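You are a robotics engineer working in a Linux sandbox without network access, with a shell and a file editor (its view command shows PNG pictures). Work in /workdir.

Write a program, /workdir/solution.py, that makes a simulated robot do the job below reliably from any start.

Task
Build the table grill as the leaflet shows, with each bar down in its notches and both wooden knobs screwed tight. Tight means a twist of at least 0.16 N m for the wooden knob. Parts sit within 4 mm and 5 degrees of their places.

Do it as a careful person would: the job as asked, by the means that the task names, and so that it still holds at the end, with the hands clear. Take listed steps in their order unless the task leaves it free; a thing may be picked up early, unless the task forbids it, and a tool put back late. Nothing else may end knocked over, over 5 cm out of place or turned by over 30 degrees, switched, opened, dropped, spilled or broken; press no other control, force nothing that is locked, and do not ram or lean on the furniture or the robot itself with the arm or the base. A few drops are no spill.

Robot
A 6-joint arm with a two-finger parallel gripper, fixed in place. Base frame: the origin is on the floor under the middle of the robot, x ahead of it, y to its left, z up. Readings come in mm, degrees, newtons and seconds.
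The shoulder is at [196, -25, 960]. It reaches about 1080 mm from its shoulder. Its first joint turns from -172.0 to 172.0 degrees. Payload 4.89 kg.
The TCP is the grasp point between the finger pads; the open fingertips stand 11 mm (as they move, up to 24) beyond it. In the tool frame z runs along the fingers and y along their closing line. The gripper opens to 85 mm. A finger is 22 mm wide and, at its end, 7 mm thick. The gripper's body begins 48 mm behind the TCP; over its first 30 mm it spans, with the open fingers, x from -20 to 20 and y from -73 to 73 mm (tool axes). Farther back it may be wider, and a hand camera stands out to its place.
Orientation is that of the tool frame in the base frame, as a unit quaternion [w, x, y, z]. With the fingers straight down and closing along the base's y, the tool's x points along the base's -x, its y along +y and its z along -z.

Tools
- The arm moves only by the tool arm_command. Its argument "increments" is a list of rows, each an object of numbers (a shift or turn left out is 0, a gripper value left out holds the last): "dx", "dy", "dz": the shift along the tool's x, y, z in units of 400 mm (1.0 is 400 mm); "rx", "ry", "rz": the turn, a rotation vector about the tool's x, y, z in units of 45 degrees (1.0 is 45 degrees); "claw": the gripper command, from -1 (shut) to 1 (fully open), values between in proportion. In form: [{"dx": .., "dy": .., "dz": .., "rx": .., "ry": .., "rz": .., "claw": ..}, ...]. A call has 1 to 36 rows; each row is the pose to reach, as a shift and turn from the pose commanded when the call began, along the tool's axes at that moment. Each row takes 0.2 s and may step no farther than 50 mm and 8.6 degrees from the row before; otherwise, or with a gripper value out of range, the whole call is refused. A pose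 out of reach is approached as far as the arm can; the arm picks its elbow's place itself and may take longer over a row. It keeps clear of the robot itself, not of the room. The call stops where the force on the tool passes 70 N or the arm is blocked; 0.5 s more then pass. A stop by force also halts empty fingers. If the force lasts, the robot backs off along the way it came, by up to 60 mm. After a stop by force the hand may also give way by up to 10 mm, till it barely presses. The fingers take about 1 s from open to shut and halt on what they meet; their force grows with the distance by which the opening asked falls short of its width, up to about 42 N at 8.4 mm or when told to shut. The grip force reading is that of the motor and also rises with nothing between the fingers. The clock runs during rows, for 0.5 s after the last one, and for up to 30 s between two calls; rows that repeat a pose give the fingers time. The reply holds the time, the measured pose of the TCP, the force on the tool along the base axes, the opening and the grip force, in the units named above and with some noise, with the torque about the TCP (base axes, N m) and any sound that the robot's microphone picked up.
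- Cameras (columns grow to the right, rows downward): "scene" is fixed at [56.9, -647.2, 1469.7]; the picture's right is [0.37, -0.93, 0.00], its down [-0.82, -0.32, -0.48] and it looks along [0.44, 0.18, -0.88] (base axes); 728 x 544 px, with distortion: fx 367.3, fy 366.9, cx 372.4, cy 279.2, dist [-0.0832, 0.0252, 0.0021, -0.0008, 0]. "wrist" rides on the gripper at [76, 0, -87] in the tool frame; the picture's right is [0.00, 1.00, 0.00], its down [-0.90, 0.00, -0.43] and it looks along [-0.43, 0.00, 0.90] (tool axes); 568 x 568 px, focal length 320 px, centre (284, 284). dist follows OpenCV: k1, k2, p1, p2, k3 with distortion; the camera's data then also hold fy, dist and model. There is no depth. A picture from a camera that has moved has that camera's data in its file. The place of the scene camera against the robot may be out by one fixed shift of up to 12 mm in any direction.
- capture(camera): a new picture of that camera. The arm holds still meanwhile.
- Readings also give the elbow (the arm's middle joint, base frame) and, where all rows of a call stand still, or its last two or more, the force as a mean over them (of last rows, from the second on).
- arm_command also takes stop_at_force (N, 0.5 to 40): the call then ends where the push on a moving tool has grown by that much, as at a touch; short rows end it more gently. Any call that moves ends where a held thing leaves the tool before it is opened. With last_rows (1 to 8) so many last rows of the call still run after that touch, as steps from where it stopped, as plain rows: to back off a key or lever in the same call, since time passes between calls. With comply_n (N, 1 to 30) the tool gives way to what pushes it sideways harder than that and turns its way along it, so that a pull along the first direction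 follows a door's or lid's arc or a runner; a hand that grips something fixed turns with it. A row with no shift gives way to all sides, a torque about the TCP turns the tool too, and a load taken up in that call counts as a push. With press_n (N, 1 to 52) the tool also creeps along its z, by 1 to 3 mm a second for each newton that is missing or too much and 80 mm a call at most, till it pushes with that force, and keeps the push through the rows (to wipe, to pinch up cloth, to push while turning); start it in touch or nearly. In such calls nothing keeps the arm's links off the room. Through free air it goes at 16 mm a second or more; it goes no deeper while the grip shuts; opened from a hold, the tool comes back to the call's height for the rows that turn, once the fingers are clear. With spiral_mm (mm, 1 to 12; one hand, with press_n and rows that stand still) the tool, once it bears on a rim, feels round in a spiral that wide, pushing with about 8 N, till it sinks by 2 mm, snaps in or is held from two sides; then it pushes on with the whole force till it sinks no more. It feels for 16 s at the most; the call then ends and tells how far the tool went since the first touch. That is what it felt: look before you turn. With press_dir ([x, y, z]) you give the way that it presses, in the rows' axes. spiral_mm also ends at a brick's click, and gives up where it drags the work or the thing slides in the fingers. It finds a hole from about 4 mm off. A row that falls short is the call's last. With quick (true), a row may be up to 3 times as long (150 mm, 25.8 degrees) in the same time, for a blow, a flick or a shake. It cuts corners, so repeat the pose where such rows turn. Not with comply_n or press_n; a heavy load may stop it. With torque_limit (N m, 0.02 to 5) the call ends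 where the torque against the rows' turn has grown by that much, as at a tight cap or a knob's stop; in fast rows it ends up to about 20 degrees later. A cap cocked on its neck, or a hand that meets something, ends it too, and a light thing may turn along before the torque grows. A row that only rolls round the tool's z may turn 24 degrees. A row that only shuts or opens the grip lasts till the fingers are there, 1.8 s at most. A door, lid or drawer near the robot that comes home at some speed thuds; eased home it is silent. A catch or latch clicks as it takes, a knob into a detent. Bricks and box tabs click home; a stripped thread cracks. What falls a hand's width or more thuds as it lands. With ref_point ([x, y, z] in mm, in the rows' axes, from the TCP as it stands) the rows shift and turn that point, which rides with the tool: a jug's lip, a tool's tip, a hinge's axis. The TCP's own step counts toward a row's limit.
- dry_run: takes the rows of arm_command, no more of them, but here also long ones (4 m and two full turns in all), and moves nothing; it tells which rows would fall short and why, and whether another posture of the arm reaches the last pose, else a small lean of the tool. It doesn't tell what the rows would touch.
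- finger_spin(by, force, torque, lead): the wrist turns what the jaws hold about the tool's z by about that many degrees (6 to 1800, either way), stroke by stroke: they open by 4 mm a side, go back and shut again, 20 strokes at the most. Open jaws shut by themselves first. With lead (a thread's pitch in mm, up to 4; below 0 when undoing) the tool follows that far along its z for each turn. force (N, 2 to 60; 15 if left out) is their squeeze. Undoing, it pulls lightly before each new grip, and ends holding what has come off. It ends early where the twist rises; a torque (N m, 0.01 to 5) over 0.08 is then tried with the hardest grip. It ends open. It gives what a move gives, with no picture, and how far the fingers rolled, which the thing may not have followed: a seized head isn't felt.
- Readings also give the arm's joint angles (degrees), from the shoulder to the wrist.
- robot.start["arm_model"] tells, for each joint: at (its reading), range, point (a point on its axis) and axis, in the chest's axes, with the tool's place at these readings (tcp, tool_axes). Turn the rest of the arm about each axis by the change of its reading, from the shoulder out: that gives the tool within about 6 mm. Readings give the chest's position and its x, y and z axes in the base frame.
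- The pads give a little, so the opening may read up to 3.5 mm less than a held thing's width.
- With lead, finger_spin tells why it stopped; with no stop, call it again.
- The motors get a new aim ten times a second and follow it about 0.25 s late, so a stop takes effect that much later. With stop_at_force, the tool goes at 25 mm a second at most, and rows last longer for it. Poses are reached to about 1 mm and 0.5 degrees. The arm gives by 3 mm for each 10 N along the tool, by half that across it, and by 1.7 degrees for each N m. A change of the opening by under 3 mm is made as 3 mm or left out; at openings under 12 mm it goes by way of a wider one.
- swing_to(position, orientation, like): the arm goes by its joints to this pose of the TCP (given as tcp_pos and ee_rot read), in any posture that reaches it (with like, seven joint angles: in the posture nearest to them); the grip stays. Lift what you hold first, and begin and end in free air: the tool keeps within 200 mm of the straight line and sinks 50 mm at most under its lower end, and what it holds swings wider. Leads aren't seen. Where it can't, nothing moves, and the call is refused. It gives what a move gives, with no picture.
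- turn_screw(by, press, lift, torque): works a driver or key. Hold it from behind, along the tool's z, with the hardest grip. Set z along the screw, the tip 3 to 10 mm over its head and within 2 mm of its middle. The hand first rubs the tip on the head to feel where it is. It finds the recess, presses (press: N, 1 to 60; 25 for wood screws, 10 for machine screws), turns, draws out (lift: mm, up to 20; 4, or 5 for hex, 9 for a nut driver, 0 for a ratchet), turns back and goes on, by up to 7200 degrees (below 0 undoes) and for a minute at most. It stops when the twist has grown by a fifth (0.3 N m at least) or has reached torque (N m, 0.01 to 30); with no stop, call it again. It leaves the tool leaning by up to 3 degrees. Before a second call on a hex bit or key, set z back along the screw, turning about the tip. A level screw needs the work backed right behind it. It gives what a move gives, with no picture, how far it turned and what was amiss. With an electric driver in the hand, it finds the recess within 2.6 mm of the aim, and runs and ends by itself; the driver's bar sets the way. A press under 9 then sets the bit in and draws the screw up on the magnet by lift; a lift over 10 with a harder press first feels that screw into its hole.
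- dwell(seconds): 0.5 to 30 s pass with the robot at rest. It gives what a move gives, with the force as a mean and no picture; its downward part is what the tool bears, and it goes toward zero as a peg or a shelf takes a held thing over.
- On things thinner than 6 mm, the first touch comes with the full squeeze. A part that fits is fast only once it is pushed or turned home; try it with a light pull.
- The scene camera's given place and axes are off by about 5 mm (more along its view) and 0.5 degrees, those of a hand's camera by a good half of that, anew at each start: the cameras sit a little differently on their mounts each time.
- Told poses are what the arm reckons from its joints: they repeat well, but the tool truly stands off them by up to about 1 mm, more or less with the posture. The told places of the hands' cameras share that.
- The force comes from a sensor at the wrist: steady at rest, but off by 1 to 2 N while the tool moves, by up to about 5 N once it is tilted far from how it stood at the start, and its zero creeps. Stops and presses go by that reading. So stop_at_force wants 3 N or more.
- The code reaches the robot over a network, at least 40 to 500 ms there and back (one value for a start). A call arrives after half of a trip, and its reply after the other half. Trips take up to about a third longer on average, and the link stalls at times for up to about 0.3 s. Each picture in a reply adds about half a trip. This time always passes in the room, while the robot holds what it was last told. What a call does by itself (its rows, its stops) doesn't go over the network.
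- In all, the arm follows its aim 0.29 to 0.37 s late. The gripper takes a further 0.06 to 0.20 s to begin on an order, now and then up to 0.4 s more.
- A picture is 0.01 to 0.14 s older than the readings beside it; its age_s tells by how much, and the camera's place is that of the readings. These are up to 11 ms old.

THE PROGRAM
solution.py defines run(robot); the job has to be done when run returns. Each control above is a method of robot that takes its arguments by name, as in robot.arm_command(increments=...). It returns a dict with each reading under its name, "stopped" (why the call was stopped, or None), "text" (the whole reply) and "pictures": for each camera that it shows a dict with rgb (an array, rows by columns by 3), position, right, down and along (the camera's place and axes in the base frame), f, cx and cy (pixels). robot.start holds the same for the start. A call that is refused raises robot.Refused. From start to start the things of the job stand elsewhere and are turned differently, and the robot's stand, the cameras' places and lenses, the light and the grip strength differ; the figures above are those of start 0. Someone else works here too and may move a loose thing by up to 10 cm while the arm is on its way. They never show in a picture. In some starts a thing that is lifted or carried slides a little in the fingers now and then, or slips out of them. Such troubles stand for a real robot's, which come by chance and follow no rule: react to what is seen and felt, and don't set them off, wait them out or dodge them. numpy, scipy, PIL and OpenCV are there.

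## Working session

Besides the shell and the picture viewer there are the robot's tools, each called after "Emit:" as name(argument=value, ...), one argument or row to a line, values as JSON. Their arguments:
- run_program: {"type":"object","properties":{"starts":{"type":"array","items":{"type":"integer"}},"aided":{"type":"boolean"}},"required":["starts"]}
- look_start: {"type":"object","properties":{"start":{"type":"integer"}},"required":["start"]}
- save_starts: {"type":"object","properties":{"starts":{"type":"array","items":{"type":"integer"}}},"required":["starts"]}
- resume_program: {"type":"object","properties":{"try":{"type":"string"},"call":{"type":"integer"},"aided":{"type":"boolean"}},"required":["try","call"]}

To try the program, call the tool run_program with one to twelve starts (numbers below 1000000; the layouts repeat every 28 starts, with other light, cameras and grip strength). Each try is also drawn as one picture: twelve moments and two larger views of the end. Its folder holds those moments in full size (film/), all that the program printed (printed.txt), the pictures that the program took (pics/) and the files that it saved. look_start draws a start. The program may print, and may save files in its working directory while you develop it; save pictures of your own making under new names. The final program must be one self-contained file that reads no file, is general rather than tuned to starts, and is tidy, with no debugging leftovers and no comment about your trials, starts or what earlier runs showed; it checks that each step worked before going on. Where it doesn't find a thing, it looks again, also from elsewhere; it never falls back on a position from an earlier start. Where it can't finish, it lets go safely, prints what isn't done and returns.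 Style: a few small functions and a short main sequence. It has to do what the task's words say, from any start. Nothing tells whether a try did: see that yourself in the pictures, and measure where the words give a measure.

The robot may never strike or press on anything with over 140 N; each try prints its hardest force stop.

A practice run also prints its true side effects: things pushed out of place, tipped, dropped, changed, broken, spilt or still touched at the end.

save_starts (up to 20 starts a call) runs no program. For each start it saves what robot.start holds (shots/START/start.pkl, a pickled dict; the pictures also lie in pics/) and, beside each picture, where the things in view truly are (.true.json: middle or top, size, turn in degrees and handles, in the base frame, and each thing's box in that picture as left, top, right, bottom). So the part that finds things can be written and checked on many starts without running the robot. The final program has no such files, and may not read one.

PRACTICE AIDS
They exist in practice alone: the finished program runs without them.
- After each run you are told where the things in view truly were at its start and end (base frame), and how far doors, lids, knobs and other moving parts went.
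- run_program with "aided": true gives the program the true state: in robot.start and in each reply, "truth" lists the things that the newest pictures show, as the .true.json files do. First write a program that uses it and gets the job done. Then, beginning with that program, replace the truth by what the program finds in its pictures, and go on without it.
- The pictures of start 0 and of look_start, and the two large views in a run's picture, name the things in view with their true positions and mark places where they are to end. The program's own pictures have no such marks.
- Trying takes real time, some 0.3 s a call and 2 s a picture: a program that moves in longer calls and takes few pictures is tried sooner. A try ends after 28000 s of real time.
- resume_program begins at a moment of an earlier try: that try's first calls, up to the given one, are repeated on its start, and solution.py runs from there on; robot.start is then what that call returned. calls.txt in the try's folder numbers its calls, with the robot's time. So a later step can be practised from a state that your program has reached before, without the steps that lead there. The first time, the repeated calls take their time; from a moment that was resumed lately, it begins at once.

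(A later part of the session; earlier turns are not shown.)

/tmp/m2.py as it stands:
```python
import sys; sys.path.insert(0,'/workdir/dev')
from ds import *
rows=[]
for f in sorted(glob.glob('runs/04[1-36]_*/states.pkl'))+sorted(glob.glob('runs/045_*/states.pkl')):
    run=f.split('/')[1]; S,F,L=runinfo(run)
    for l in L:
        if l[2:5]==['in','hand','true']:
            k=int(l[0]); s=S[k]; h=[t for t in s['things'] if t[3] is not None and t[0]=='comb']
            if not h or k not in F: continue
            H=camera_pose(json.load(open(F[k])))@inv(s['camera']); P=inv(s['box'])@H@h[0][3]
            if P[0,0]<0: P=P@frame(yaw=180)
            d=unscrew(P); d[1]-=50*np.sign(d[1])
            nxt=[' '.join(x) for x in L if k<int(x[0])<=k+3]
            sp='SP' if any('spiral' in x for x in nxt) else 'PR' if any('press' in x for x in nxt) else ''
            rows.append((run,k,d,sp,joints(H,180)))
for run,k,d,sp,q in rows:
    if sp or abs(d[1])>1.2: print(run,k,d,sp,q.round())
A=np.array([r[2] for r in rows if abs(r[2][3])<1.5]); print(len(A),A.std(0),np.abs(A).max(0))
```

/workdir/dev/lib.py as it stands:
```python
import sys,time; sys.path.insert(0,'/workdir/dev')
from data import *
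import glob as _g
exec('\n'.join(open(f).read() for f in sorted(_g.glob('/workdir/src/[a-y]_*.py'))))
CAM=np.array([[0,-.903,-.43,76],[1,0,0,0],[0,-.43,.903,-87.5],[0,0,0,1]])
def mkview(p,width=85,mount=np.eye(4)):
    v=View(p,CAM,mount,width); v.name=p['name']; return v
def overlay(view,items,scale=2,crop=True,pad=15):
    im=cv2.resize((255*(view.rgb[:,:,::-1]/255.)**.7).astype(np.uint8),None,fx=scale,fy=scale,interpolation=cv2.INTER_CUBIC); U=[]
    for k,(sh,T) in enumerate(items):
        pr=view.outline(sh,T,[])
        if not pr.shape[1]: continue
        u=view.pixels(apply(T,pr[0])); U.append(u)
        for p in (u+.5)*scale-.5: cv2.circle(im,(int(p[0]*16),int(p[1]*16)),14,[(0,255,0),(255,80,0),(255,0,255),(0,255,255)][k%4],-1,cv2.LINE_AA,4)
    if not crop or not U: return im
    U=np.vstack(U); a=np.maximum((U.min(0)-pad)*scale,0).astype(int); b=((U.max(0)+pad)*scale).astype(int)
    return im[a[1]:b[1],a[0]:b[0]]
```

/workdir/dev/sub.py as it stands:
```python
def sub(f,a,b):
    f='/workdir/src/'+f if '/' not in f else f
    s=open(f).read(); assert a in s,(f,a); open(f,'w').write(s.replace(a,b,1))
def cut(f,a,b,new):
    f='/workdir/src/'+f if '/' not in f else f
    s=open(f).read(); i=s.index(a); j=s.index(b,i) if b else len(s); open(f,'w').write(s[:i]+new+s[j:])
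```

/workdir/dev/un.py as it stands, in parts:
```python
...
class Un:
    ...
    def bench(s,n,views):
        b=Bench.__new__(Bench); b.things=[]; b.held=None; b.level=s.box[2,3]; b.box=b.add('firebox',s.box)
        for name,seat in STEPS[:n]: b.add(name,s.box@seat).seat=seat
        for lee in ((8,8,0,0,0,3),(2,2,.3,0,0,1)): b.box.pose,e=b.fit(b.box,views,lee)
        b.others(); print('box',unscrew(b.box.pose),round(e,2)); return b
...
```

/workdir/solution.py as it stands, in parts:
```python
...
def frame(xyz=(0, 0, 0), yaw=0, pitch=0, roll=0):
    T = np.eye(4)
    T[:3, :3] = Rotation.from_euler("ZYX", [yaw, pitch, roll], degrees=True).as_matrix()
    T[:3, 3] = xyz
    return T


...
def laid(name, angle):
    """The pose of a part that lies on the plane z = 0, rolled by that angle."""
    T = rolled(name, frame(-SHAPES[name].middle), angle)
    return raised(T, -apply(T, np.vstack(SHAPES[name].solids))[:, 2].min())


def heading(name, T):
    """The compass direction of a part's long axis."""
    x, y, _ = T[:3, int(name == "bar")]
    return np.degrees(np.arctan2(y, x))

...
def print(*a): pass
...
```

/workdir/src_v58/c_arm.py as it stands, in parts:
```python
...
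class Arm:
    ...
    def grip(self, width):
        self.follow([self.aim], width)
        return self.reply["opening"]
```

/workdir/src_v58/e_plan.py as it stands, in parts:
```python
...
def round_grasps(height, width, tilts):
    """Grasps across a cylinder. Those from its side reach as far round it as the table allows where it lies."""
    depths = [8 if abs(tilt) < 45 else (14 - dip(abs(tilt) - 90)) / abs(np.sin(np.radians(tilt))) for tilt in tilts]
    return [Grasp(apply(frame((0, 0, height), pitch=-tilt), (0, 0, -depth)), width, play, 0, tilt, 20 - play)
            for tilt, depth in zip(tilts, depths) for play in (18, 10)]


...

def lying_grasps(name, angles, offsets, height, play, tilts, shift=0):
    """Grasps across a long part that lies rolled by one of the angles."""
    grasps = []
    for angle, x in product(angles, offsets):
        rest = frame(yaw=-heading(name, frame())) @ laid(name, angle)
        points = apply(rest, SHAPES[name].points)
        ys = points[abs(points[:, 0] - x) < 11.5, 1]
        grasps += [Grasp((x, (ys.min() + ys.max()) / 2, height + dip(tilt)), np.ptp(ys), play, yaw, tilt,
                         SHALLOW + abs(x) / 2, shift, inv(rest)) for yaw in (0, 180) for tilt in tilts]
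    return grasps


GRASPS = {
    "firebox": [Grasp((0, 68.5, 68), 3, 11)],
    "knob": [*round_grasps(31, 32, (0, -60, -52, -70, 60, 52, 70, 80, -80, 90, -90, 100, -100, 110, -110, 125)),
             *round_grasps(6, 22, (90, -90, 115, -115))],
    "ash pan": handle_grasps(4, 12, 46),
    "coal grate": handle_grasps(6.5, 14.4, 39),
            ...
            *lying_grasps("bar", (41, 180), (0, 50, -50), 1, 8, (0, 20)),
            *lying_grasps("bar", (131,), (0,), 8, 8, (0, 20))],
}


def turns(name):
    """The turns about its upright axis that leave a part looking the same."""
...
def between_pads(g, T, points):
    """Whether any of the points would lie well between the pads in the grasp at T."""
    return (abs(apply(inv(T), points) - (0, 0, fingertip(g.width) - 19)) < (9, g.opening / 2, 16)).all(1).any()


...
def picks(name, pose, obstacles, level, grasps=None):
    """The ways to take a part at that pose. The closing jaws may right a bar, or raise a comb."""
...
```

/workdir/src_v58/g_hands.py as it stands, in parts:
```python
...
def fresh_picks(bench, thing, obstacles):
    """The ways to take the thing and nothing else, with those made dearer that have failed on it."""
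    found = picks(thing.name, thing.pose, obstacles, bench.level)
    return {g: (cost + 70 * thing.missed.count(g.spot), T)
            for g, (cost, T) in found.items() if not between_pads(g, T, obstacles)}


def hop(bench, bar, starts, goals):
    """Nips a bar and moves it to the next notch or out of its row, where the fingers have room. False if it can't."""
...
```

```bash
cd /workdir && cat src/g_hands.py src/z_main.py
```

```text
# ---------------------------------------------------------------- handling

TWIST = 0.25
PRESSING = [(90, 0), (-90, 0), *product((0,), (0, 15, 25, 33, 42)), (25, 42), (-25, 42), (155, -52), (-155, -52)]


def in_pads(T):
    """The share of a small move of the hand that lies in the plane of its pads."""
    return screw(unscrew(T) * (1, 0, 1, 0, 1, 0))


def hover(bench, g, T):
    """Brings the open hand to just above T, and returns the view from there."""
    bench.travel(over(backed(T, LIFT), bench.level), g.opening)
    bench.arm.move(backed(T, LIFT))
    return bench.look()


def seize(bench, thing, g, T):
    """Comes down to the hand pose T by feel and shuts the jaws."""
    arm, P = bench.arm, aside(g, T, bench.obstacles(thing), bench.level)
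    arrived = arm.feel(backed(T, LIFT - 5), backed(T, 16), backed(P, 12), backed(P, 5), P)
    if not arrived and arm.pose[2, 3] > T[2, 3] + 2.5:
        raise Mishap(f"the hand met something above the {thing.name}")
    if not max(g.width - 4.5, g.width / 2) < arm.grip(0) < g.width + 2.5:
        raise Mishap(f"the jaws missed the {thing.name}")


def grab(bench, thing, g, T):
    """Shuts the jaws on a loose part, with the hand pose T put right by a last look."""
    views, leeway = [hover(bench, g, T)], (4, 4, 0.5, 0, 0, 8 if thing.name == "knob" else 2)
    thing.source, thing.missed = thing.pose, [*thing.missed, g.spot]
    if bench.fit(thing, views, leeway)[1] < 0.35:
        raise Mishap(f"the {thing.name} has moved")
    pose = bench.fit(thing, views + thing.views, leeway)[0]
    T = pose @ inv(thing.pose) @ T
    seize(bench, thing, g, T)
    bench.held, thing.grasp, thing.source, thing.missed = thing, g, pose, []
    thing.grip = in_pads(inv(bench.arm.pose) @ T) @ inv(g.pose)


def way_out(bench, thing):
    """The shifts, up and then level, that free a part from under other things."""
    points = bench.obstacles(thing)
    gaps = thing.shape.distance(apply(inv(thing.source), points))
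    points = points[(gaps > 2) & (gaps < 120)]
    for length, height, yaw in product((0, 12, 25, 40, 60), (2, 19), range(0, 360, 30)):
        shifts = [frame((0, 0, height)), frame(yaw=yaw) @ frame((length, 0, height), -yaw)]
        way = [shift @ thing.source for shift in line(*shifts, 4)]
        end = way[-1]
        covered = thing.shape.hides(apply(inv(end), points), apply(inv(end), (*end[:2, 3], -1e5)), 0.5).any()
        if not covered and all((thing.shape.distance(apply(inv(T), points)) > 0).all() for T in way):
            return shifts if length else []
    return []


def take(bench, thing, g, T):
    arm = bench.arm
    grab(bench, thing, g, T)
    if shifts := way_out(bench, thing):
        arm.feel(*(shift @ arm.aim for shift in shifts), force=10)
    bench.rise()
    if not bench.holding():
        raise Mishap(f"the {thing.name} didn't come up")


def take_hold(bench, thing, g, T):
    """Shuts the jaws on the firebox or on a part of it, with the hand pose T put right by a last look."""
    before = bench.box.pose
    if not see_firebox(bench, [hover(bench, g, T)]):
        raise Mishap("the firebox has moved")
    seize(bench, thing, g, bench.box.pose @ inv(before) @ T)


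def see_grip(bench, view):
    """Notes if the held part has slid in the jaws. It slides downward, as down has been for it since it was lifted."""
    thing, held = bench.held, view.tcp @ bench.held.grip
    lean = np.degrees(np.arctan2(-view.tcp[2, 0], -view.tcp[2, 2]))
    axes = view.tcp @ frame((0, 0, fingertip(thing.grasp.width) - 8), pitch=lean)
    sideways = 8 * norm(np.cross(held[2, :3], thing.source[2, :3]))
    _, kept = fit(thing.shape, held, [view], [0.5] * 6, axes)
    T, slid = fit(thing.shape, raised(held, -3), [view], (sideways, 0.3, 7, 0.3, 6, 0.3), axes)
    if slid > kept + 0.06:
        thing.grip = inv(view.tcp) @ axes @ in_pads(inv(axes) @ T @ inv(held) @ axes) @ inv(axes) @ held


def let_go(bench, width):
    arm, thing = bench.arm, bench.held
    arm.follow([aside(thing.grasp, arm.aim, bench.obstacles(), bench.level) if thing else arm.aim], width)
    bench.held = None
    arm.follow(line(arm.aim, backed(arm.aim, LIFT), 10))


def lower(bench, seat):
    """Lowers the held part by feel. Tells whether it is in its seat, as the hand's height or else a picture shows."""
    arm, thing = bench.arm, bench.held
    T = bench.box.pose @ seat @ inv(thing.grip)
    if thing.name == "bar":
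        arm.feel(raised(T, LIFT - 4), raised(T, 6), T, force=4)
        return arm.pose[2, 3] < T[2, 3] + 5
    arm.feel(raised(T, lift_of(seat) - 4), raised(T, 14), raised(T, -9), force=4)
    for search in ({}, {"spiral_mm": 4}):
        if arm.pose[2, 3] > min(T[2, 3], (bench.box.pose @ seat @ thing.grasp.pose)[2, 3] + 1) + 3 and bench.holding():
            arm.press([arm.aim] * 10, 7, **search)
    if not 3 < arm.pose[2, 3] - T[2, 3] < 12:
        return arm.pose[2, 3] < T[2, 3] + 3
    view, hiding = bench.look(), bench.hiding(thing)
    there, kept = (fit(thing.shape, P, [view], [1] * 6, others=hiding)[1]
                   for P in (bench.box.pose @ seat, view.tcp @ thing.grip))
    return there > kept + 0.02


def put(bench, seat):
    """Brings the held part into its seat by sight and feel, and lets go once it is all the way down."""
    arm, thing = bench.arm, bench.held
    for _ in range(3):
        T = raised(bench.box.pose @ seat @ inv(thing.grip), lift_of(seat))
        bench.travel(over(T, bench.level))
        if not arm.move(T) or not bench.holding():
            break
        view = bench.look()
        see_grip(bench, view)
        if see_firebox(bench, [view]) and lower(bench, seat) and bench.holding():
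            return let_go(bench, thing.grasp.opening)
        bench.rise()
    if not bench.holding():
        thing.source = bench.box.pose @ seat
    raise Mishap(f"the {thing.name} didn't go into its seat")


def set_down(bench, place):
    """Lowers the held part at that place till it stands on something, and lets go."""
    arm, thing = bench.arm, bench.held
    T = place @ inv(thing.grip)
    bench.travel(over(T, bench.level))
    arm.move(raised(T, LIFT))
    arm.feel(raised(T, 10), raised(T, -6))
    let_go(bench, thing.grasp.opening)
    thing.pose = thing.source = place


def free_hand(bench):
    """Empties and lifts the hand. A part that it still holds goes back to where it was taken from."""
    thing = bench.held
    if thing and not bench.holding():
        thing.pose = bench.arm.pose @ thing.grip
        thing.pose[2, 3], bench.held = thing.source[2, 3], None
        if norm((thing.pose - thing.source)[:2, 3]) < 30:
            thing.pose = thing.source
    elif thing:
        bench.rise()
        set_down(bench, thing.source)
    elif bench.arm.width == 0:
        let_go(bench, bench.arm.reply["opening"] + 7)
    bench.rise()


def astray(bench, thing, T):
    """How far the thing at T would reach beyond the ground on which parts were seen, and so perhaps off the table."""
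    rim = ConvexHull(bench.ground).equations
    return (apply(T, thing.shape.points[::15])[:, :2] @ rim[:, :2].T + rim[:, 2]).max()


def free_places(bench, thing, angle):
    """Poses on the known ground, well in reach, where the thing, rolled by the angle, would lie clear of all else."""
    taken, rest, found = bench.obstacles(thing)[::3, :2], raised(laid(thing.name, angle), bench.level), []
    for step, out, yaw in product(range(-45, 46, 3), range(560, 861, 30), range(0, 360, 45)):
        T = frame((*SHOULDER[:2], 0), bearing(bench.box.pose) + step) @ frame((out, 0, 0), yaw) @ rest
        points, beyond = apply(T, thing.shape.points[::15])[:, :2], astray(bench, thing, T)
        if beyond < 0.3 * np.ptp(points, axis=0).min() and (room := cdist(points, taken).min()) > 15:
            found.append((norm(T[:2, 3] - thing.pose[:2, 3]) / 10 - min(room, 70) + 2 * max(beyond, 0), T))
    return [T for _, T in sorted(found, key=lambda place: place[0])[:40]]


def free_notches(bench, bar):
    """Poses in the rack's free notches, nearest first: in the row or drawn out of it."""
    rack = bench.loose("rack")[0]
    taken = bench.obstacles(bar, rack)
    notches = sorted(product(NOTCHES, (0, 28, -28)),
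                     key=lambda at: norm(apply(rack.pose, (*at, 30)) - bar.pose[:3, 3]) + abs(at[1]))
    poses = [rack.pose @ frame((x, y, 30)) for x, y in notches]
    return [T for T in poses if bar.shape.distance(apply(inv(T), taken)).min() > 5]


def places(bench, thing):
    """Poses, best first, at which a part may be laid down for a new grasp."""
    name = thing.name
    if name == "comb":
        flat = frame((0, 0, 55), roll=-90)
        racks = bench.loose("rack") if len(bench.loose("bar")) == COUNTS["bar"] else []
        return [rack.pose @ frame(yaw=yaw) @ frame((0, 64 + 12 * (yaw % 180 > 0), 0)) @ flat
                for rack in racks for yaw in range(0, 360, 90)]
    on_table = [T for angle in ROLLS.get(name, (0,)) for T in free_places(bench, thing, angle)]
    if name == "bar":
        notches = free_notches(bench, thing)
        return [*notches, *on_table, *(raised(rolled(name, T, 180), 10) for T in notches)]
    return on_table


def detour(bench, thing, goals):
    """A way to lay the part where a grasp for its seat can take it or, if it lies upside down, to turn it part way.
    If need be, a long part is let go of before it is rolled all the way."""
    name, obstacles, level = thing.name, bench.obstacles(thing), bench.level
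    starts, options = fresh_picks(bench, thing, obstacles), places(bench, thing) if goals else []
    for give, place in product((0, 10, 20, 30, 38) if name in LONG else (0,), options):
        poses = [raised(rolled(name, place, angle), give / 5) for angle in {give, -give}]
        way = best_way(starts, ways(name, poses, obstacles, level, starts))
        if way and (thing.pose[2, 2] < -0.8 or picks(name, place, obstacles, level, goals)):
            return way


def fresh_picks(bench, thing, obstacles):
    """The ways to take the thing and nothing else, with those made dearer that have failed on it."""
    found = picks(thing.name, thing.pose, obstacles, bench.level)
    return {g: (cost + 70 * thing.missed.count(g.spot), T)
            for g, (cost, T) in found.items() if not between_pads(g, T, obstacles)}


def hop(bench, bar, starts, goals):
    """Nips a bar and moves it to the next notch or out of its row, where the fingers have room. False if it can't."""
    arm, obstacles, level = bench.arm, bench.obstacles(bar), bench.level
    for place in free_notches(bench, bar):
        shift = frame(place[:3, 3] - bar.pose[:3, 3])
        if norm(shift[:2, 3]) >= 55 or abs(shift[2, 3]) >= 3 or bar.pose[2, 2] <= 0.99:
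            continue
        nips = {g: way for g, way in starts.items()
                if approach_cost(g, shift @ way[1], LIFT, obstacles, level) < np.inf}
        if nips and picks("bar", place, obstacles, level, goals):
            grab(bench, bar, *best_way(nips, nips)[:2])
            shift = frame((*(place - bar.source)[:2, 3], 0))
            height = 19 if abs(shift[:3, 3] @ place[:3, 0]) > 5 else 9
            up = raised(arm.aim, height)
            kept = arm.follow([*line(arm.aim, up, 10), up, *line(up, shift @ up, 10), shift @ up,
                               *line(shift @ up, raised(shift @ up, 2 - height), 10)])
            let_go(bench, bar.grasp.opening)
            bar.pose, bar.source = place, None if kept else place
            return True
    return False


def free_slides(bench, thing):
    """Level shifts that keep a part on the table, run it into nothing and leave its middle in the open.
    Short ones come first, and those that bring it well in reach."""
    def sunk(T):
        return sum((shape.distance(apply(inv(P) @ T, thing.shape.skin[::2])) < -1).sum() for shape, P in others)

    others, shifts = [(shape, P) for shape, P in bench.others(thing) if norm((P - thing.pose)[:2, 3]) < 450], []
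    allowed, rim = sunk(thing.pose) + 2, max(astray(bench, thing, thing.pose), 25)
    taken = bench.obstacles(thing)[:, :2]
    for yaw in range(0, 360, 15):
        for length in range(10, 200, 10):
            shift = frame(apply(frame(yaw=heading(thing.name, thing.pose) + yaw), (length, 0, 0)))
            if sunk(T := shift @ thing.pose) > allowed or astray(bench, thing, T) > rim:
                break
            if length in range(40, 200, 30) and norm(taken - apply(T, thing.shape.middle)[:2], axis=1).min() > 22:
                shifts.append((length + 2 * max(radius(T), 960), shift))
    return [shift for _, shift in sorted(shifts, key=lambda entry: entry[0])]


def presses(bench, thing):
    """The ways to press on a flat part with the shut fingers, and their costs. Those tried before are dearer."""
    shape, level = thing.shape, bench.level
    ground = frame((*apply(thing.pose, shape.middle)[:2], level), heading(thing.name, thing.pose))
    spots = np.maximum(np.ptp(shape.points, axis=0) / 2 - 14, 0) * block((-1, -0.5, 0, 0.5, 1), (-1, 0, 1), (0,))
    ahead, standing = bearing(thing.pose) - heading(thing.name, thing.pose), apply(thing.pose, shape.points)
    obstacles = np.r_[bench.obstacles(thing), standing[standing[:, 2] > level + 14]]
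    options = [Grasp((x, y, 4 + dip(tilt)), 0, 0, ahead + yaw, tilt, base=ground)
               for x, y, _ in np.unique(spots, axis=0) for yaw, tilt in PRESSING]
    costs = {g: approach_cost(g, g.pose, LIFT, obstacles, level) for g in options}
    return {g: cost + 70 * thing.missed.count(g.spot) for g, cost in costs.items() if cost < np.inf}


def best_slide(bench, thing):
    """A press and a shift that bring a flat part to where it can be grasped, or None.
    A press on the line of the shift, and well ahead, turns the part least."""
    obstacles, costs, middle = bench.obstacles(thing), presses(bench, thing), apply(thing.pose, thing.shape.middle)
    for shift in free_slides(bench, thing)[:30]:
        along = inv(frame(middle, np.degrees(np.arctan2(shift[1, 3], shift[0, 3]))))
        tips = {g: apply(along @ g.pose, (0, 0, fingertip(0))) for g in costs}
        ranked = sorted(costs, key=lambda g: costs[g] + 5 * abs(tips[g][1]) - tips[g][0] / 2)
        clear = (g for g in ranked
                 if all(clearance(T, 0, obstacles, bench.level) > 1 for T in line(g.pose, shift @ g.pose, 15)))
        if picks(thing.name, shift @ thing.pose, obstacles, bench.level) and (g := next(clear, None)):
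            return g, shift


def haul(bench, thing, g, shift):
    """Slides a flat part over the table, with the shut fingers pressing on it."""
    arm = bench.arm
    hover(bench, g, g.pose)
    arm.feel(raised(g.pose, 25), raised(g.pose, -8))
    arm.press(line(arm.aim, shift @ arm.aim, 6), 12)
    thing.pose = thing.source = frame((*(arm.pose - g.pose)[:2, 3], 0)) @ thing.pose
    thing.missed.append(g.spot)
    arm.move(raised(arm.aim, 25))


def bring(bench, name, seat):
    """Takes the next part of this name to its seat, or, if no one firm grasp does for that, part of the way."""
    stuck = []
    for thing in sighted(bench, name):
        obstacles = bench.obstacles(thing)
        starts = fresh_picks(bench, thing, obstacles)
        goals = ways_to_seat(name, bench.box.pose, seat, obstacles, bench.level)
        direct, way = best_way(starts, goals), None
        if not direct or (name == "bar" and direct[0].cost >= SHALLOW):
            firm = [g for g in goals if g.cost < SHALLOW or name != "bar"]
            if name == "bar" and hop(bench, thing, starts, firm):
                return
            way = detour(bench, thing, firm)
        if way or direct:
            g, start, goal = way or direct
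            take(bench, thing, g, start)
            if way:
                return set_down(bench, goal @ inv(g.pose))
            put(bench, inv(bench.box.pose) @ goal @ inv(g.pose))
            thing.seat, thing.views = seat, [bench.look()]
            return
        if name in (*FLAT, "comb") and thing.pose[2, 3] < bench.level + 25:
            stuck.append(thing)
    for thing in stuck:
        if slide := best_slide(bench, thing):
            return haul(bench, thing, *slide)
    raise Mishap(f"no {name} could be found and grasped")


def tighten(bench, knob):
    """Screws down a knob that stands on its stud, and proves the twist."""
    arm = bench.arm
    standing = bench.box.pose @ raised(knob.seat, 8)
    holds = ways("knob", [standing], bench.obstacles(knob), bench.level, GRASPS["knob"][:2])
    if not holds:
        raise Mishap("the knob is out of reach")
    g, T, _ = best_way(holds, holds)
    take_hold(bench, knob, g, T)
    for _ in range(5):
        arm.note(bench.robot.finger_spin(by=1080, force=20, lead=1.25, torque=TWIST), 1)
        if "torque asked for" in arm.reply["text"]:
            break
    arm.grip(0)
    free = arm.follow([arm.aim @ frame(yaw=k) for k in range(2, 40, 2)], torque_limit=TWIST)
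    let_go(bench, g.opening)
    if free:
        knob.seat = None
        raise Mishap("the knob turns without getting tight")
    knob.views = [bench.look()]


def in_reach(box):
    """Whether the hand can work upright at both studs, and nearly so at the combs and the gutter."""
    spots = [((-158, 0, 160), 0), ((158, 0, 160), 0), ((0, -97, 150), 5), ((0, 50, 170), 5)]
    return all(joints(tool(apply(box, spot), bearing(box), lean)) is not None for spot, lean in spots)


def nearer_place(bench):
    """The closest pose for the firebox that has all seats in reach and leaves room round the loose things, or None."""
    box, best, result = bench.box, np.inf, None
    others = np.vstack([apply(thing.pose, thing.shape.points[::2])[:, :2] for thing in bench.things
                        if thing is not box and thing.seat is None and thing.name != "stand"])
    for yaw, way in product(range(-24, 25, 4), range(-45, 46, 15)):
        shifts = (frame(apply(frame(yaw=bearing(box.pose) + way), (-length, 0, 0))) for length in range(0, 200, 3))
        T = next((T for shift in shifts if in_reach(outward(T := shift @ box.pose @ frame(yaw=yaw), 6))), None)
        if T is not None:
            gaps = [cdist(apply(P, box.shape.points[::4])[:, :2], others).min() for P in line(box.pose, T, 20)]
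            cost = norm(T[:3, 3] - box.pose[:3, 3]) + abs(yaw) / 2 - min(gaps[-1], 35)
            if min(gaps) > 8 and cost < best:
                best, result = cost, T
    return result


def draw_firebox(bench, goal):
    """Slides the firebox by its wall. The wall gives in the jaws, so the hand turns a little farther."""
    box, arm, g = bench.box, bench.arm, GRASPS["firebox"][0]
    options = [box.pose @ frame(yaw=yaw) @ g.pose @ frame(yaw=flip) for yaw in (0, 180) for flip in (0, 180)]
    T = min(options, key=lambda T: radius(T) + approach_cost(g, T, LIFT, bench.obstacles(), bench.level))
    take_hold(bench, box, g, T)
    grip, give = inv(arm.aim) @ box.pose, np.clip(unscrew(inv(box.pose) @ goal)[5], -3, 3)
    arm.follow(line(arm.aim, goal @ inv(grip) @ frame(yaw=-give), 4, 1.5), stop_at_force=25)
    box.pose = frame((*(arm.aim @ grip)[:2, 3], bench.level), unscrew(arm.aim @ grip)[5])
    let_go(bench, g.opening)
    bench.rise()
    box.pose, _ = bench.fit(box, [bench.look_at(box.pose)], (15, 15, 0, 0, 0, 8))


def inspect(bench, thing):
    """Checks that the part and its like are seated, from more sides if in doubt. One that isn't counts as loose."""
    bench.rise()
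    views = [*thing.views, bench.look_at(bench.box.pose)]
    see_firebox(bench, views)
    for part in [part for part in bench.things if part.name == thing.name and part.seat is not None]:
        for doubt in (0.035, 0.05):
            (_, there), (T, best) = (bench.fit(part, views, [leeway] * 6) for leeway in (0.7, 5))
            part.checked = there > 0.35 and (best < there + doubt or np.abs(unscrew(inv(part.pose) @ T)).max() < 2.5)
            if part.checked or len(views) > 2:
                break
            views += [bench.look_at(bench.box.pose, turn) for turn in (-80, 80)]
        if not part.checked and part.name != "knob":
            seen = best > PROOF.get(part.name, 0.55) + 0.03
            part.seat, part.pose, part.source = (None, T, None) if seen else (None, part.pose, T)
    if not thing.checked:
        raise Mishap(f"the {thing.name} isn't in its seat")


def build_in(bench, name, seat):
    free_hand(bench)
    if bench.box.source is not None:
        see_firebox(bench, [bench.look_at(bench.box.pose)])
    for _ in range(3):
        if name == "knob" and not in_reach(outward(bench.box.pose, 1)) and (goal := nearer_place(bench)) is not None:
            draw_firebox(bench, goal)
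    if not bench.seated(seat):
        bring(bench, name, seat)
    if thing := bench.seated(seat):
        if name == "knob":
            bench.rise()
            tighten(bench, thing)
        inspect(bench, thing)


# ---------------------------------------------------------------- the job

def get_bearings(bench):
    find_firebox(bench)
    for side in (1, -1):
        if missing(bench):
            survey(bench, side)


def attempt(action, bench, *details):
    try:
        action(bench, *details)
        return True
    except (Mishap, bench.robot.Refused, IndexError, ValueError) as trouble:
        print("Setback:", trouble)
        return False


def undone(bench):
    return [i for i, (_, seat) in enumerate(STEPS) if not (bench.seated(seat) and bench.seated(seat).checked)]


def run(robot):
    bench, tries = Bench(robot), [0] * len(STEPS)
    if attempt(get_bearings, bench) or attempt(get_bearings, bench):
        while (steps := undone(bench)) and tries[steps[0]] < 14:
            tries[steps[0]] += 1 if attempt(build_in, bench, *STEPS[steps[0]]) else 2
    attempt(free_hand, bench) or attempt(free_hand, bench)
    left = [STEPS[i][0] for i in undone(bench)]
    print("Not built in: " + ", ".join(left) if left else "The grill is built.")
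```

```bash
cd /workdir && cat dev/log.py dev/mover.py dev/m2.py dev/sim.py; cat dev/br.sh
```

```text
# ---- dev logging
from types import SimpleNamespace
import time as _time, pickle as _pickle, json as _json
np.set_printoptions(precision=1,suppress=True,linewidth=200)
_f=open('log.txt','w',buffering=1); _S=SimpleNamespace(n=0,t=0,truth=[],depth=0,bench=None,pic=0,w=85,states={},fits=[])
_NAMES={'grill firebox':'firebox','wooden knob':'knob','fat gutter':'gutter','notched comb':'comb','grill bar':'bar'}
def _log(*a): print(f'{_S.n:3d} {_S.t:4.0f}',*a,file=_f)
_g=open('brief.txt','w',buffering=1)
def _b(x): _g.write(x+' '); _g.flush()
def _v(v): return ','.join('%.0f'%x for x in np.round(v)+0.)
def _nm(sh): return next((k for k,v in SHAPES.items() if v is sh),'?')
def _mid(name,T): return apply(T,(0,0,11.5) if name=='bar' else SHAPES[name].middle)
def _truth(name,T):
    c=_mid(name,T); L=[t for t in _S.truth if _NAMES.get(t['name'],t['name'])==name]
    return min(L,key=lambda t:norm(c-t['centre'])) if L else None
def _true(name,T):
    t=_truth(name,T); return f"true{np.array(t['centre'])-_mid(name,T)} tilt{t['tilt']}" if t else ''
class _R:
    def __init__(s,r): s.r=r; s.start=r.start; s.Refused=r.Refused
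    def __getattr__(s,k):
        fn=getattr(s.r,k)
        def call(**a):
            r=fn(**a); _S.n+=1; _S.t=r.get('time',_S.t)
            if k=='capture':
                _S.truth=r.get('truth',[]); B=_S.bench
                if B: _S.states[_S.n]=dict(offset=B.arm.offset,width=B.arm.reply['opening'],box=None if B.box is None else B.box.pose,things=[(t.name,t.pose.copy(),t.seat,t.grip if t is B.held else None) for t in B.things],mount=B.mount,camera=B.camera,level=B.level,truth=_S.truth,at=r['pictures']['wrist']['position']); _pickle.dump(_S.states,open('states.pkl','wb'))
            else:
                extra={x:v for x,v in a.items() if x not in('increments','press_dir','force','lead')}
                odd=[l for l in r['text'].split('\n') if any(w in l for w in('sound','reach','heard'))]
                if extra or r['stopped'] or odd or (k=='arm_command' and len(a['increments'])==2 and abs(r['opening']-_S.w)>1): _log('   ',k[:6],*(f'{x[:6]}={v}' for x,v in extra.items()),np.array(r['tcp_pos']),'F',np.array(r['wrist_force']),'Mz',r['moment'][2],'w',r['opening'],(r['stopped'] or '')[11:40],*[o[:200] for o in odd],*[x[-22:] for x in r['text'].split('\n') if 'first touch' in x])
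                if 'spiral_mm' in a: _b('SP'+''.join(x.split(':')[1].replace(' ','') for x in r['text'].split('\n') if 'first touch' in x))
                if 'torque_limit' in a: _b(f"Mz{r['moment'][2]}")
                if odd: _b(f'[{_S.n} '+odd[0][:60]+']')
                if r['stopped'] and (not extra or 'left the' in r['stopped']): _b(f'[{_S.n} '+r['stopped'][8:45]+' '+_v(r['tcp_pos'])+']')
            _S.w=r.get('opening',_S.w)
            return r
        return call
_fit=fit
def fit(shape,T,views,leeway,axes=None,others=()):
    P,e=_fit(shape,T,views,leeway,axes,others)
    if not _S.depth:
        A=frame(apply(T,shape.middle)) if axes is None else axes; d=unscrew(inv(A)@P@inv(T)@A)
        _log('  fit',_nm(shape),len(views),leeway[0],f'{e:.2f}',d,'hand' if axes is not None else '',_true(_nm(shape),P)); _S.fits.append((e,d))
    return P,e
def _wrap(name,quiet=False,show=None,before=None):
    fn=globals()[name]
    def w(*a,**k):
        if before: before(*a)
        if not show: _log(name,*[x if isinstance(x,str) else getattr(x,'name','') for x in a[1:]])
        _S.depth+=quiet; t=_time.process_time()
        try: r=fn(*a,**k)
        except Mishap as m:
            if not getattr(m,'told',0): m.told=1; _b(f'!!{_S.n} {m}'); _log('!! MISHAP',name,m)
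            raise
        finally: _S.depth-=quiet
        if show and not _S.depth: _log(name,show(r,*a),f'cpu{_time.process_time()-t:.0f}')
        return r
    globals()[name]=w
_lean=lambda T:'%.0f'%np.degrees(np.arccos(-T[2,2]*.99999))
_tag=lambda x:(lambda *a:_b(x))
_wrap('find',True,lambda r,b,n,*a:n+' '+' '.join(_true(n,T) for T in r))
_wrap('find_firebox',True,lambda r,b:_true('firebox',b.box.pose)+f' level {b.level:.1f}')
_wrap('tumbled',True,lambda r,b,t,v,*a:(lambda x:_b("TUM"+x[4:]) or x)('none' if r is None else ",".join(_true(t.name,r).split()).replace("[,","[").replace(",]","]")+'/%.0f'%np.degrees(np.arccos(r[2,2]*.9999))))
_wrap('sight',False,lambda r,b,t:(r or _b('unseen'),f'{t.name} {r} '+_true(t.name,t.pose))[1])
_wrap('survey',True,lambda r,b,*a:(missing(b) and _b(str(missing(b))) or '')+' '.join(t.name[:4]+str(t.pose[:2,3].round().astype(int)) for t in b.things),_tag('SURVEY'))
_wrap('detour',False,lambda r,b,t,g:f'{t.name} goals {len(g)} found {bool(r)}',_tag('DETOUR'))
_wrap('hop',False,lambda r,*a:_b('HOP'*r) or str(r)); _wrap('haul',before=_tag('HAUL')); _wrap('seek',before=_tag('SEEK')); _wrap('find_holder',True,lambda r,b,n,v:str(b.loose(HOLDERS[n])[0].pose[:2,3]))
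_wrap('take',before=lambda b,t,g,T:(g.cost>=40 and _b(f'COST{g.cost:.0f}')) or _log(f'  grasp {GRASPS[t.name].index(g)} w{g.width} lean {_lean(T)} slant {np.degrees(np.arcsin(T[2,1])):.0f} q6 {joints(T,180)[5]:.0f}'))
_wrap('build_in',before=lambda b,n,s:_b(f'\n{_S.n} {n.split()[-1]}:'))
_wrap('set_down',before=_tag('SETDOWN'))
for _n in ('put','tighten','inspect'): _wrap(_n)
_th=take_hold
def take_hold(b,n,g,T):
    if n.name=='firebox': _b('DRAG')
    return _th(b,n,g,T)
_in=inspect
def inspect(b,t):
    _S.fits=[]
    try: _in(b,t)
    finally:
        F=_S.fits
        if F and F[0][0]<.55: _b(f'B{F[0][0]*100:.0f}')
        for (a,_),(c,d) in zip(F[1::2],F[2::2]):
            if a<.48 or c>a+.04: _b(f'V{a*100:.0f}/{c*100:.0f}({_v(d)})')
_sg=see_grip
def see_grip(bench,view):
    th=bench.held; N=view.tcp@inv(th.grasp.pose); t=_truth(th.name,N)
    if t:
        d=(np.array(t['centre'])-_mid(th.name,N))@view.tcp[:3,:3]; dt=t['tilt']-np.degrees(np.arccos(N[2,2]*.99999)); _log('  in hand true',d,round(dt))
        if norm(d)>3 or abs(dt)>2: _b(f'T({_v(d)};{dt:.0f})')
    g0=th.grip; _S.fits=[]; _sg(bench,view); (a,_),(c,d)=_S.fits[0],_S.fits[-1]
    if th.grip is not g0 or c>a+.04: _b(('SLID' if th.grip is not g0 else 'H')+f'{a*100:.0f}/{c*100:.0f}({_v(d)})')
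_lo=lower
def lower(bench,seat):
    _S.fits=[]; r=_lo(bench,seat)
    if _S.fits: _b('SITS%.0f/%.0f'%(_S.fits[0][0]*100,_S.fits[1][0]*100))
    return r
_lg=let_go
def let_go(bench,w):
    if bench.held:
        z=(inv(bench.box.pose)@bench.arm.pose@bench.held.grip)[2,3]; _log('  let go at z',round(z,1)); _b(f'z{z:.1f}')
    return _lg(bench,w)
_init=Bench.__init__
def _i(s,r): _init(s,r); _S.bench=s
Bench.__init__=_i
_run=run
def run(robot):
    try: _run(_R(robot))
    except SystemExit: print('aborted')
    finally: _b(f'\nEND {_S.n} t{_S.t:.0f} cpu{_time.process_time():.0f}\n'); _log('END cpu',round(_time.process_time()))
_at=attempt; _S.lost=0; _S.patience=1
def attempt(action,bench,*d):
    n=_S.n; ok=_at(action,bench,*d)
    _S.lost=_S.lost+1 if not ok and open('brief.txt').read().endswith('grasped ') else 0
    if _S.lost>=_S.patience: _b('ABORT'); raise SystemExit
    return ok
# planning only: small parts moved by up to 100 mm. usage: mover.py "range(28)" n names
from p1 import *
def setup(s,name):
    th,B=layout(s); b=Bench.__new__(Bench); b.things=[]; b.held=None; b.level=750
    for n,T in th: b.add(n,T)
    b.box=next(t for t in b.things if t.name=='firebox')
    b.ground=np.vstack([apply(T,SHAPES[n].points)[:,:2] for n,T in th if n not in('firebox','leaflet','rack','stand')])
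    if not in_reach(outward(b.box.pose,1)):
        g=nearer_place(b); b.box.pose=b.box.pose if g is None else g
    for n,seat in STEPS:
        if n==name: return b,seat
        (b.loose(n) or [b.add(n,frame())])[0].seat=seat
def moved(a):
    s,k,name=a; rng=np.random.default_rng(100*s+k); b,seat=setup(s,name)
    if not b.loose(name): return None,None,None
    t=b.loose(name)[k%len(b.loose(name))]; others=b.others(t); obs=b.obstacles(t); mid=frame((*apply(t.pose,t.shape.middle)[:2],0))
    while 1:
        T=frame(apply(frame(yaw=rng.uniform(0,360)),(rng.uniform(50,100),0,0)))@mid@frame(yaw=rng.uniform(-1,1)*(180 if name in ROUND else 40))@inv(mid)@t.pose
        P=apply(T,t.shape.skin); gap=min(sh.distance(apply(inv(Q),P)).min() for sh,Q in others); gap=min(gap,t.shape.distance(apply(inv(T),obs)).min())
        if gap>3 and astray(b,t,T)<70 and cdist(P[:,:2],obs[::3,:2]).min()>1: t.pose=T; return b,t,seat
def plan(b,t,seat):
    name=t.name; obs=b.obstacles(t); out=''; L=lambda T:'%.0f'%np.degrees(np.arccos(-T[2,2]*.99999)); goals=ways_to_seat(name,b.box.pose,seat,obs,750)
    for _ in range(4):
        starts=fresh_picks(b,t,obs); direct=best_way(starts,goals)
        if direct: return out+f' direct{L(direct[1])}'
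        if way:=detour(b,t,goals): out+=f' detour{L(way[1])}'; t.pose=way[2]@inv(way[0].pose); continue
        if not (sl:=best_slide(b,t)) : return out+f' FAIL starts {len(starts)} presses {len(presses(b,t))} slides {len(free_slides(b,t))}'
        g,sh=sl; out+=f' haul{L(g.pose)}/{norm(sh[:2,3]):.0f}mm'; t.pose=sh@t.pose
    return out+' FAIL loops'
def job(a):
    b,t,seat=moved(a)
    if b is None: return 'none'
    near=min((cdist(apply(t.pose,t.shape.points[::3])[:,:2],apply(o.pose,o.shape.skin[::3])[:,:2]).min(),o.name) for o in b.things if o is not t)
    return f'{a} {near[1]} {near[0]:.0f}:'+plan(b,t,seat)
if __name__=='__main__':
    from multiprocessing import Pool
    for r in Pool(2).imap(job,[(s,k,n) for n in sys.argv[3].split(',') for s in eval(sys.argv[1]) for k in range(int(sys.argv[2]))]): print(r,flush=True)
from mover import *
def draw(b,t,extra=(),half=130,n=300,txt=''):
    im=np.full((n,n,3),255,np.uint8); c=apply(t.pose,t.shape.middle)[:2]; k=n/2/half
    px=lambda P:(((P[:,:2]-c)*k)[:,::-1]*(-1,-1)+n/2).astype(np.int32)
    for sh,T,col in [(o.shape,o.pose,(0,140,255) if o is t else (150,150,150) if o.name!='bar' else (100,100,60)) for o in sorted(b.things,key=lambda o:(o is t,o.pose[2,3]))]+list(extra):
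        for so in sh.solids: cv2.fillConvexPoly(im,cv2.convexHull(px(apply(T,so))),col)
    cv2.putText(im,txt,(3,14),0,.45,(0,0,200),1); cv2.rectangle(im,(0,0),(n-1,n-1),0); return im
if __name__=='__main__':
    I=[]
    for l in open('/tmp/mv1.txt'):
        if 'FAIL' in l:
            a=eval(l[:l.index(')')+1]); b,t,seat=moved(a); I.append(draw(b,t,txt=f'{a[:2]} r{radius(t.pose):.0f} z{apply(t.pose,t.shape.points)[:,2].min():.1f}'))
    I+=[I[0]*0]*(-len(I)%5); cv2.imwrite('../t.png',np.vstack([np.hstack(I[i:i+5]) for i in range(0,len(I),5)]))
# geometry-only run through the whole job for each layout
from p1 import *
def job(s):
    th,B=layout(s); t0=time.time(); b=Bench.__new__(Bench); b.things=[]; b.held=None; b.level=750
    for n,T in th: b.add(n,T)
    b.box=next(t for t in b.things if t.name=='firebox')
    b.ground=np.vstack([apply(T,SHAPES[n].points)[:,:2] for n,T in th if n not in('firebox','leaflet','rack','stand')])
    out=f'{s}:'; L=lambda T:'%.0f'%np.degrees(np.arccos(-T[2,2]*.99999))
    if not in_reach(outward(b.box.pose,1)):
        g=nearer_place(b); out+=' NODRAG' if g is None else ' drag%.0f'%norm((g-b.box.pose)[:2,3]); b.box.pose=b.box.pose if g is None else g
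    for name,seat in STEPS:
        if len(sys.argv)>2 and name.split()[-1] not in sys.argv[2].split(',') :
            th=sorted(b.loose(name),key=lambda t:norm((t.pose-b.box.pose)[:2,3]))
            if th: th[0].seat=seat
            continue
        for _ in range(3):
            way=None
            for t in in_order(b,name):
                obs=b.obstacles(t); goals=ways_to_seat(name,b.box.pose,seat,obs,750)
                starts=fresh_picks(b,t,obs); direct=best_way(starts,goals)
                way=direct or detour(b,t,goals)
                if way: break
                out+=f' [{name} goals {len(goals)}]'
            if not way: out+=f' FAIL {name}'; break
            g,a,z=way
            if direct:
                if g.cost>=40 or max(int(L(a)),int(L(z)))>25: out+=f' {name.split()[-1][:3]}{L(a)}>{L(z)}'+(f'C{g.cost:.0f}' if g.cost>=40 else '')
                t.seat=seat; break
            out+=f' ({name.split()[-1][:3]} {L(a)}>{L(z)} w{g.width})'; t.pose=z@inv(g.pose)
        if name=='knob' and not ways('knob',[b.box.pose@raised(seat,8)],b.obstacles(t),750,GRASPS['knob'][:2]): out+=' NOSPIN'
    return out+f' t={time.time()-t0:.0f}'
if __name__=='__main__':
    from multiprocessing import Pool
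    for r in Pool(2).imap(job,eval(sys.argv[1])): print(r,flush=True)
for d in runs/$1_start*; do echo "== $d"; grep -vE '^[0-9]+ [a-z]+: (SP\[[^]]*\] )?(z[0-9.]+ )?(Mz-0\.[23][0-9]? )?$' $d/brief.txt | grep -v '^ *$' | cut -c1-${2:-230}; done
```

```bash
cd /workdir && cat src_v58/*.py > solution.py && sed -i '$d' dev/inj2.py && tail -2 dev/inj2.py && python - <<'E'
import re
p='dev/mover.py'; s=open(p).read()
s=s.replace("    while 1:\n","    for _ in range(300):\n").replace("t.pose=T; return b,t,seat\n","t.pose=T; return b,t,seat\n    return None,None,None\n")
open(p,'w').write(s)
E
cat dev/p1.py | head -30; cd dev; export OMP_NUM_THREADS=1 OPENBLAS_NUM_THREADS=1; (time timeout 560 python mover.py "range(28)" 3 "drip cup,gutter" > /tmp/mv2.txt) 2>&1 | grep real; wc -l /tmp/mv2.txt; grep FAIL /tmp/mv2.txt
```

```text
    except SystemExit: print('aborted')
    finally: _b(f'\nEND {_S.n} t{_S.t:.0f} cpu{_time.process_time():.0f}\n')
from lib import *
def layout(s):
    t=json.load(open(f'/workdir/shots/{s}/pics/000_scene.true.json'))['things']
    th=[pose_from_truth(x) for x in t if x['name'] in NAMES and x['name']!='leaflet']
    B=[T for n,T in th if n=='firebox'][0]
    for n,m,z in(('rack','bar',30),('stand','comb',6)):
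        P=[T for k,T in th if k==m]; T=P[0].copy(); T[:3,3]=np.mean([p[:3,3] for p in P],0)-(0,0,z); th.append((n,T))
    return th,B
def cloud(th): return np.vstack([apply(T,SHAPES[n].skin) for n,T in th])
def job(s):
    th,B=layout(s); t=time.time()
    th=[x for x in th if x[0] not in('knob','ash pan')]+[('knob',B@frame((x,0,66))) for x in(-158,158)]
    G=[T for n,T in th if n=='coal grate'][0]; obs=cloud(th); out=f'{s} r={np.hypot(G[0,3]-60,G[1,3]):.0f} '
    for twist in (0,10,20,30):
        best=(np.inf,)
        for g in GRASPS['coal grate']:
          for sg in({-1,1} if twist else {1}):
            for turn in turns('coal grate'):
                T=G@turn@frame(yaw=sg*twist)@g.pose
                c=approach_cost(T,g.opening+twist/2,32,obs,750)
                if c<best[0]: best=(c,g.width,np.degrees(np.arccos(-T[2,2])),clearance(T,g.opening,cloud([x for x in th if x[0]!='coal grate']),750))
        out+=f'| tw{twist} '+' '.join('%.0f'%b for b in best)
        if best[0]<np.inf: break
    return out+f' t={time.time()-t:.1f}'
if __name__=='__main__':
    from multiprocessing import Pool
    print('\n'.join(Pool(2).map(job,range(28))))
real	9m20.011s
142 /tmp/mv2.txt
(16, 2, 'gutter') rack 117: FAIL starts 0 presses 0 slides 21
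```

```bash
cd /workdir && cmp <(cat src_v58/*.py) solution.py && echo same; diff <(cat src_v58/*.py) <(cat src/*.py); awk '{print $3,$4}' /tmp/mv2.txt | sort | uniq -c | sort -rn | head -5; grep -c direct /tmp/mv2.txt; grep -v direct /tmp/mv2.txt | head; grep FAIL /tmp/mv1.txt
```

```text
same
1008a1009
>     rests += [raised(laid(name, angle), bench.level) for angle in (30, -30, 55, -55) if name in FLAT]
1010c1011
<     poses = [T for _, T in likeliest([thing.pose, *seeds], (18, 10, 20, 0, 20, 5), 3, 20)]
---
>     poses = [T for _, T in likeliest([thing.pose, *seeds], (18, 10, 20, 15 * (name in FLAT), 20, 5), 3, 20)]
     81 'drip cup')
     27 'gutter') bar
     22 'gutter') comb
      4 'gutter') firebox
      3 'gutter') rack
138
none
none
none
(16, 2, 'gutter') rack 117: FAIL starts 0 presses 0 slides 21
(1, 0, 'knob') bar 13: FAIL starts 0 presses 0 slides 9
(1, 2, 'knob') rack 33: FAIL starts 0 presses 0 slides 20
(1, 3, 'knob') gutter 8: FAIL starts 0 presses 0 slides 30
(2, 4, 'knob') bar 26: FAIL starts 0 presses 0 slides 40
(2, 5, 'knob') rack 77: FAIL starts 0 presses 0 slides 43
(3, 0, 'knob') bar 19: FAIL starts 0 presses 0 slides 30
(5, 2, 'knob') knob 9: FAIL starts 0 presses 0 slides 36
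(8, 1, 'knob') gutter 4: FAIL starts 0 presses 0 slides 55
(9, 3, 'knob') bar 26: FAIL starts 0 presses 0 slides 18
(10, 5, 'knob') rack 21: FAIL starts 0 presses 0 slides 34
(14, 3, 'knob') gutter 3: FAIL starts 0 presses 0 slides 23
(18, 0, 'knob') knob 5: FAIL starts 0 presses 0 slides 20
(18, 2, 'knob') gutter 12: FAIL starts 0 presses 0 slides 25
```

```bash
cd /workdir && cat dev/sub.py && python - <<'E'
import sys; sys.path.insert(0,'dev')
p='src/e_plan.py'; s=open(p).read()
s=s.replace('''def lying_grasps(name, angles, offsets, height, play, tilts, shift=0):
    """Grasps across a long part that lies rolled by one of the angles."""
    grasps = []
    for angle, x in product(angles, offsets):
        rest = frame(yaw=-heading(name, frame())) @ laid(name, angle)
''','''def lying_grasps(name, angles, offsets, height, play, tilts, shift=0, skews=(0,)):
    """Grasps across a part that lies rolled by one of the angles."""
    grasps = []
    for angle, x, skew in product(angles, offsets, skews):
        rest = frame(yaw=skew - heading(name, frame())) @ laid(name, angle)
''')
s=s.replace('''             *round_grasps(6, 22, (90, -90, 115, -115))],
''','''             *round_grasps(6, 22, (90, -90, 115, -115)),
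             *lying_grasps("knob", (90,), (0,), 5, 7, (0, 22, -22), 2.5, (0, 30, -30, 60, -60))],
''')
open(p,'w').write(s)
E
cat dev/lib.py | head -20; cat > dev/m3.py <<'E'
from mover import *
from multiprocessing import Pool
A=[eval(l[:l.index(')')+1]) for l in open(sys.argv[1]) if 'FAIL' in l]
if __name__=='__main__':
    print([(round(g.width,1)) for g in GRASPS['knob'][36::6]])
    for r in Pool(2).imap(job,A): print(r,flush=True)
E
sh dev/mk.sh; cd dev; export OMP_NUM_THREADS=1 OPENBLAS_NUM_THREADS=1; time timeout 550 python m3.py /tmp/mv1.txt; cd ..; cat src_v58/*.py > solution.py
```

```text
def sub(f,a,b):
    f='/workdir/src/'+f if '/' not in f else f
    s=open(f).read(); assert a in s,(f,a); open(f,'w').write(s.replace(a,b,1))
def cut(f,a,b,new):
    f='/workdir/src/'+f if '/' not in f else f
    s=open(f).read(); i=s.index(a); j=s.index(b,i) if b else len(s); open(f,'w').write(s[:i]+new+s[j:])
import sys,time; sys.path.insert(0,'/workdir/dev')
from data import *
import glob as _g
exec('\n'.join(open(f).read() for f in sorted(_g.glob('/workdir/src/[a-y]_*.py'))))
CAM=np.array([[0,-.903,-.43,76],[1,0,0,0],[0,-.43,.903,-87.5],[0,0,0,1]])
def mkview(p,width=85,mount=np.eye(4)):
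    v=View(p,CAM,mount,width); v.name=p['name']; return v
def overlay(view,items,scale=2,crop=True,pad=15):
    im=cv2.resize((255*(view.rgb[:,:,::-1]/255.)**.7).astype(np.uint8),None,fx=scale,fy=scale,interpolation=cv2.INTER_CUBIC); U=[]
    for k,(sh,T) in enumerate(items):
        pr=view.outline(sh,T,[])
        if not pr.shape[1]: continue
        u=view.pixels(apply(T,pr[0])); U.append(u)
        for p in (u+.5)*scale-.5: cv2.circle(im,(int(p[0]*16),int(p[1]*16)),14,[(0,255,0),(255,80,0),(255,0,255),(0,255,255)][k%4],-1,cv2.LINE_AA,4)
    if not crop or not U: return im
    U=np.vstack(U); a=np.maximum((U.min(0)-pad)*scale,0).astype(int); b=((U.max(0)+pad)*scale).astype(int)
    return im[a[1]:b[1],a[0]:b[0]]
[22, np.float64(45.3), np.float64(50.3), np.float64(50.3), np.float64(41.5), np.float64(41.5)]
(1, 0, 'knob') bar 13: detour15 direct20
(1, 2, 'knob') rack 33: detour22 direct22
(1, 3, 'knob') gutter 8: direct22
(2, 4, 'knob') bar 26: direct22
(2, 5, 'knob') rack 77: direct22
(3, 0, 'knob') bar 19: detour8 direct30
(5, 2, 'knob') knob 9: detour8 direct20
(8, 1, 'knob') gutter 4: detour8 direct30
(9, 3, 'knob') bar 26: direct22
(10, 5, 'knob') rack 21: detour0 direct30
(14, 3, 'knob') gutter 3: detour7 direct30
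(18, 0, 'knob') knob 5: detour0 direct20
(18, 2, 'knob') gutter 12: direct22
real	1m37.521s
user	3m10.937s
sys	0m0.170s
```

```bash
cd /workdir && python - <<'E'
import sys; sys.path.insert(0,'dev')
from sub import *
sub('e_plan.py','''             *round_grasps(6, 22, (90, -90, 115, -115)),
             *lying_grasps("knob", (90,), (0,), 5, 7, (0, 22, -22), 2.5, (0, 30, -30, 60, -60))],
''','''             *round_grasps(6, 22, (90, -90, 115, -115))],
''')
sub('e_plan.py','''            *lying_grasps("bar", (131,), (0,), 8, 8, (0, 20))],
}
''','''            *lying_grasps("bar", (131,), (0,), 8, 8, (0, 20))],
}
# A knob that lies hemmed in is taken by its ends, or askew. It turns in the jaws, so it has to be laid down again.
ASKEW = lying_grasps("knob", (90,), (0,), 5, 7, (0, 22, -22), 2.5, (0, 30, -30, 60, -60))
''')
sub('g_hands.py','''    found = picks(thing.name, thing.pose, obstacles, bench.level)
''','''    found = picks(thing.name, thing.pose, obstacles, bench.level)
    if thing.name == "knob" and not found:
        found = picks("knob", thing.pose, obstacles, bench.level, ASKEW)
''')
sub('g_hands.py','''    if not max(g.width - 4.5, g.width / 2) < arm.grip(0) < g.width + 2.5:''','''    if not max(g.width - (14 if g in ASKEW else 4.5), g.width / 2) < arm.grip(0) < g.width + 2.5:''')
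sub('/workdir/dev/log.py',"{GRASPS[t.name].index(g)}","{[*GRASPS[t.name],*ASKEW].index(g)}")
E
cd dev; export OMP_NUM_THREADS=1 OPENBLAS_NUM_THREADS=1; time timeout 550 python m3.py /tmp/mv1.txt
```

```text
[22]
(1, 0, 'knob') bar 13: detour15 direct20
(1, 2, 'knob') rack 33: detour22 direct20
(1, 3, 'knob') gutter 8: detour8 direct30
(2, 4, 'knob') bar 26: detour8 direct38
(2, 5, 'knob') rack 77: detour8 direct38
(3, 0, 'knob') bar 19: detour8 direct30
(5, 2, 'knob') knob 9: detour8 direct20
(8, 1, 'knob') gutter 4: FAIL starts 0 presses 0 slides 55
(9, 3, 'knob') bar 26: detour8 direct30
(10, 5, 'knob') rack 21: detour0 direct30
(14, 3, 'knob') gutter 3: detour7 direct30
(18, 0, 'knob') knob 5: detour0 direct20
(18, 2, 'knob') gutter 12: detour7 direct20
real	2m31.215s
user	4m40.236s
sys	0m0.291s
```

```bash
cd /workdir && python - <<'E'
import sys; sys.path.insert(0,'dev')
from sub import *
cut('g_hands.py','def fresh_picks(','def hop(','''def fresh_picks(bench, thing, obstacles, grasps=None):
    """The ways to take the thing and nothing else, with those made dearer that have failed on it."""
    found = {g: (cost + 70 * thing.missed.count(g.spot), T)
             for g, (cost, T) in picks(thing.name, thing.pose, obstacles, bench.level, grasps).items()
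             if not between_pads(g, T, obstacles)}
    return found if found or grasps or thing.name != "knob" else fresh_picks(bench, thing, obstacles, ASKEW)


''')
E
cd dev; export OMP_NUM_THREADS=1 OPENBLAS_NUM_THREADS=1; echo "(8, 1, 'knob') FAIL" > /tmp/one.txt; timeout 550 python m3.py /tmp/one.txt; cd ..; sh dev/mk.sh
```

```text
[22]
(8, 1, 'knob') gutter 4: detour8 direct30
```

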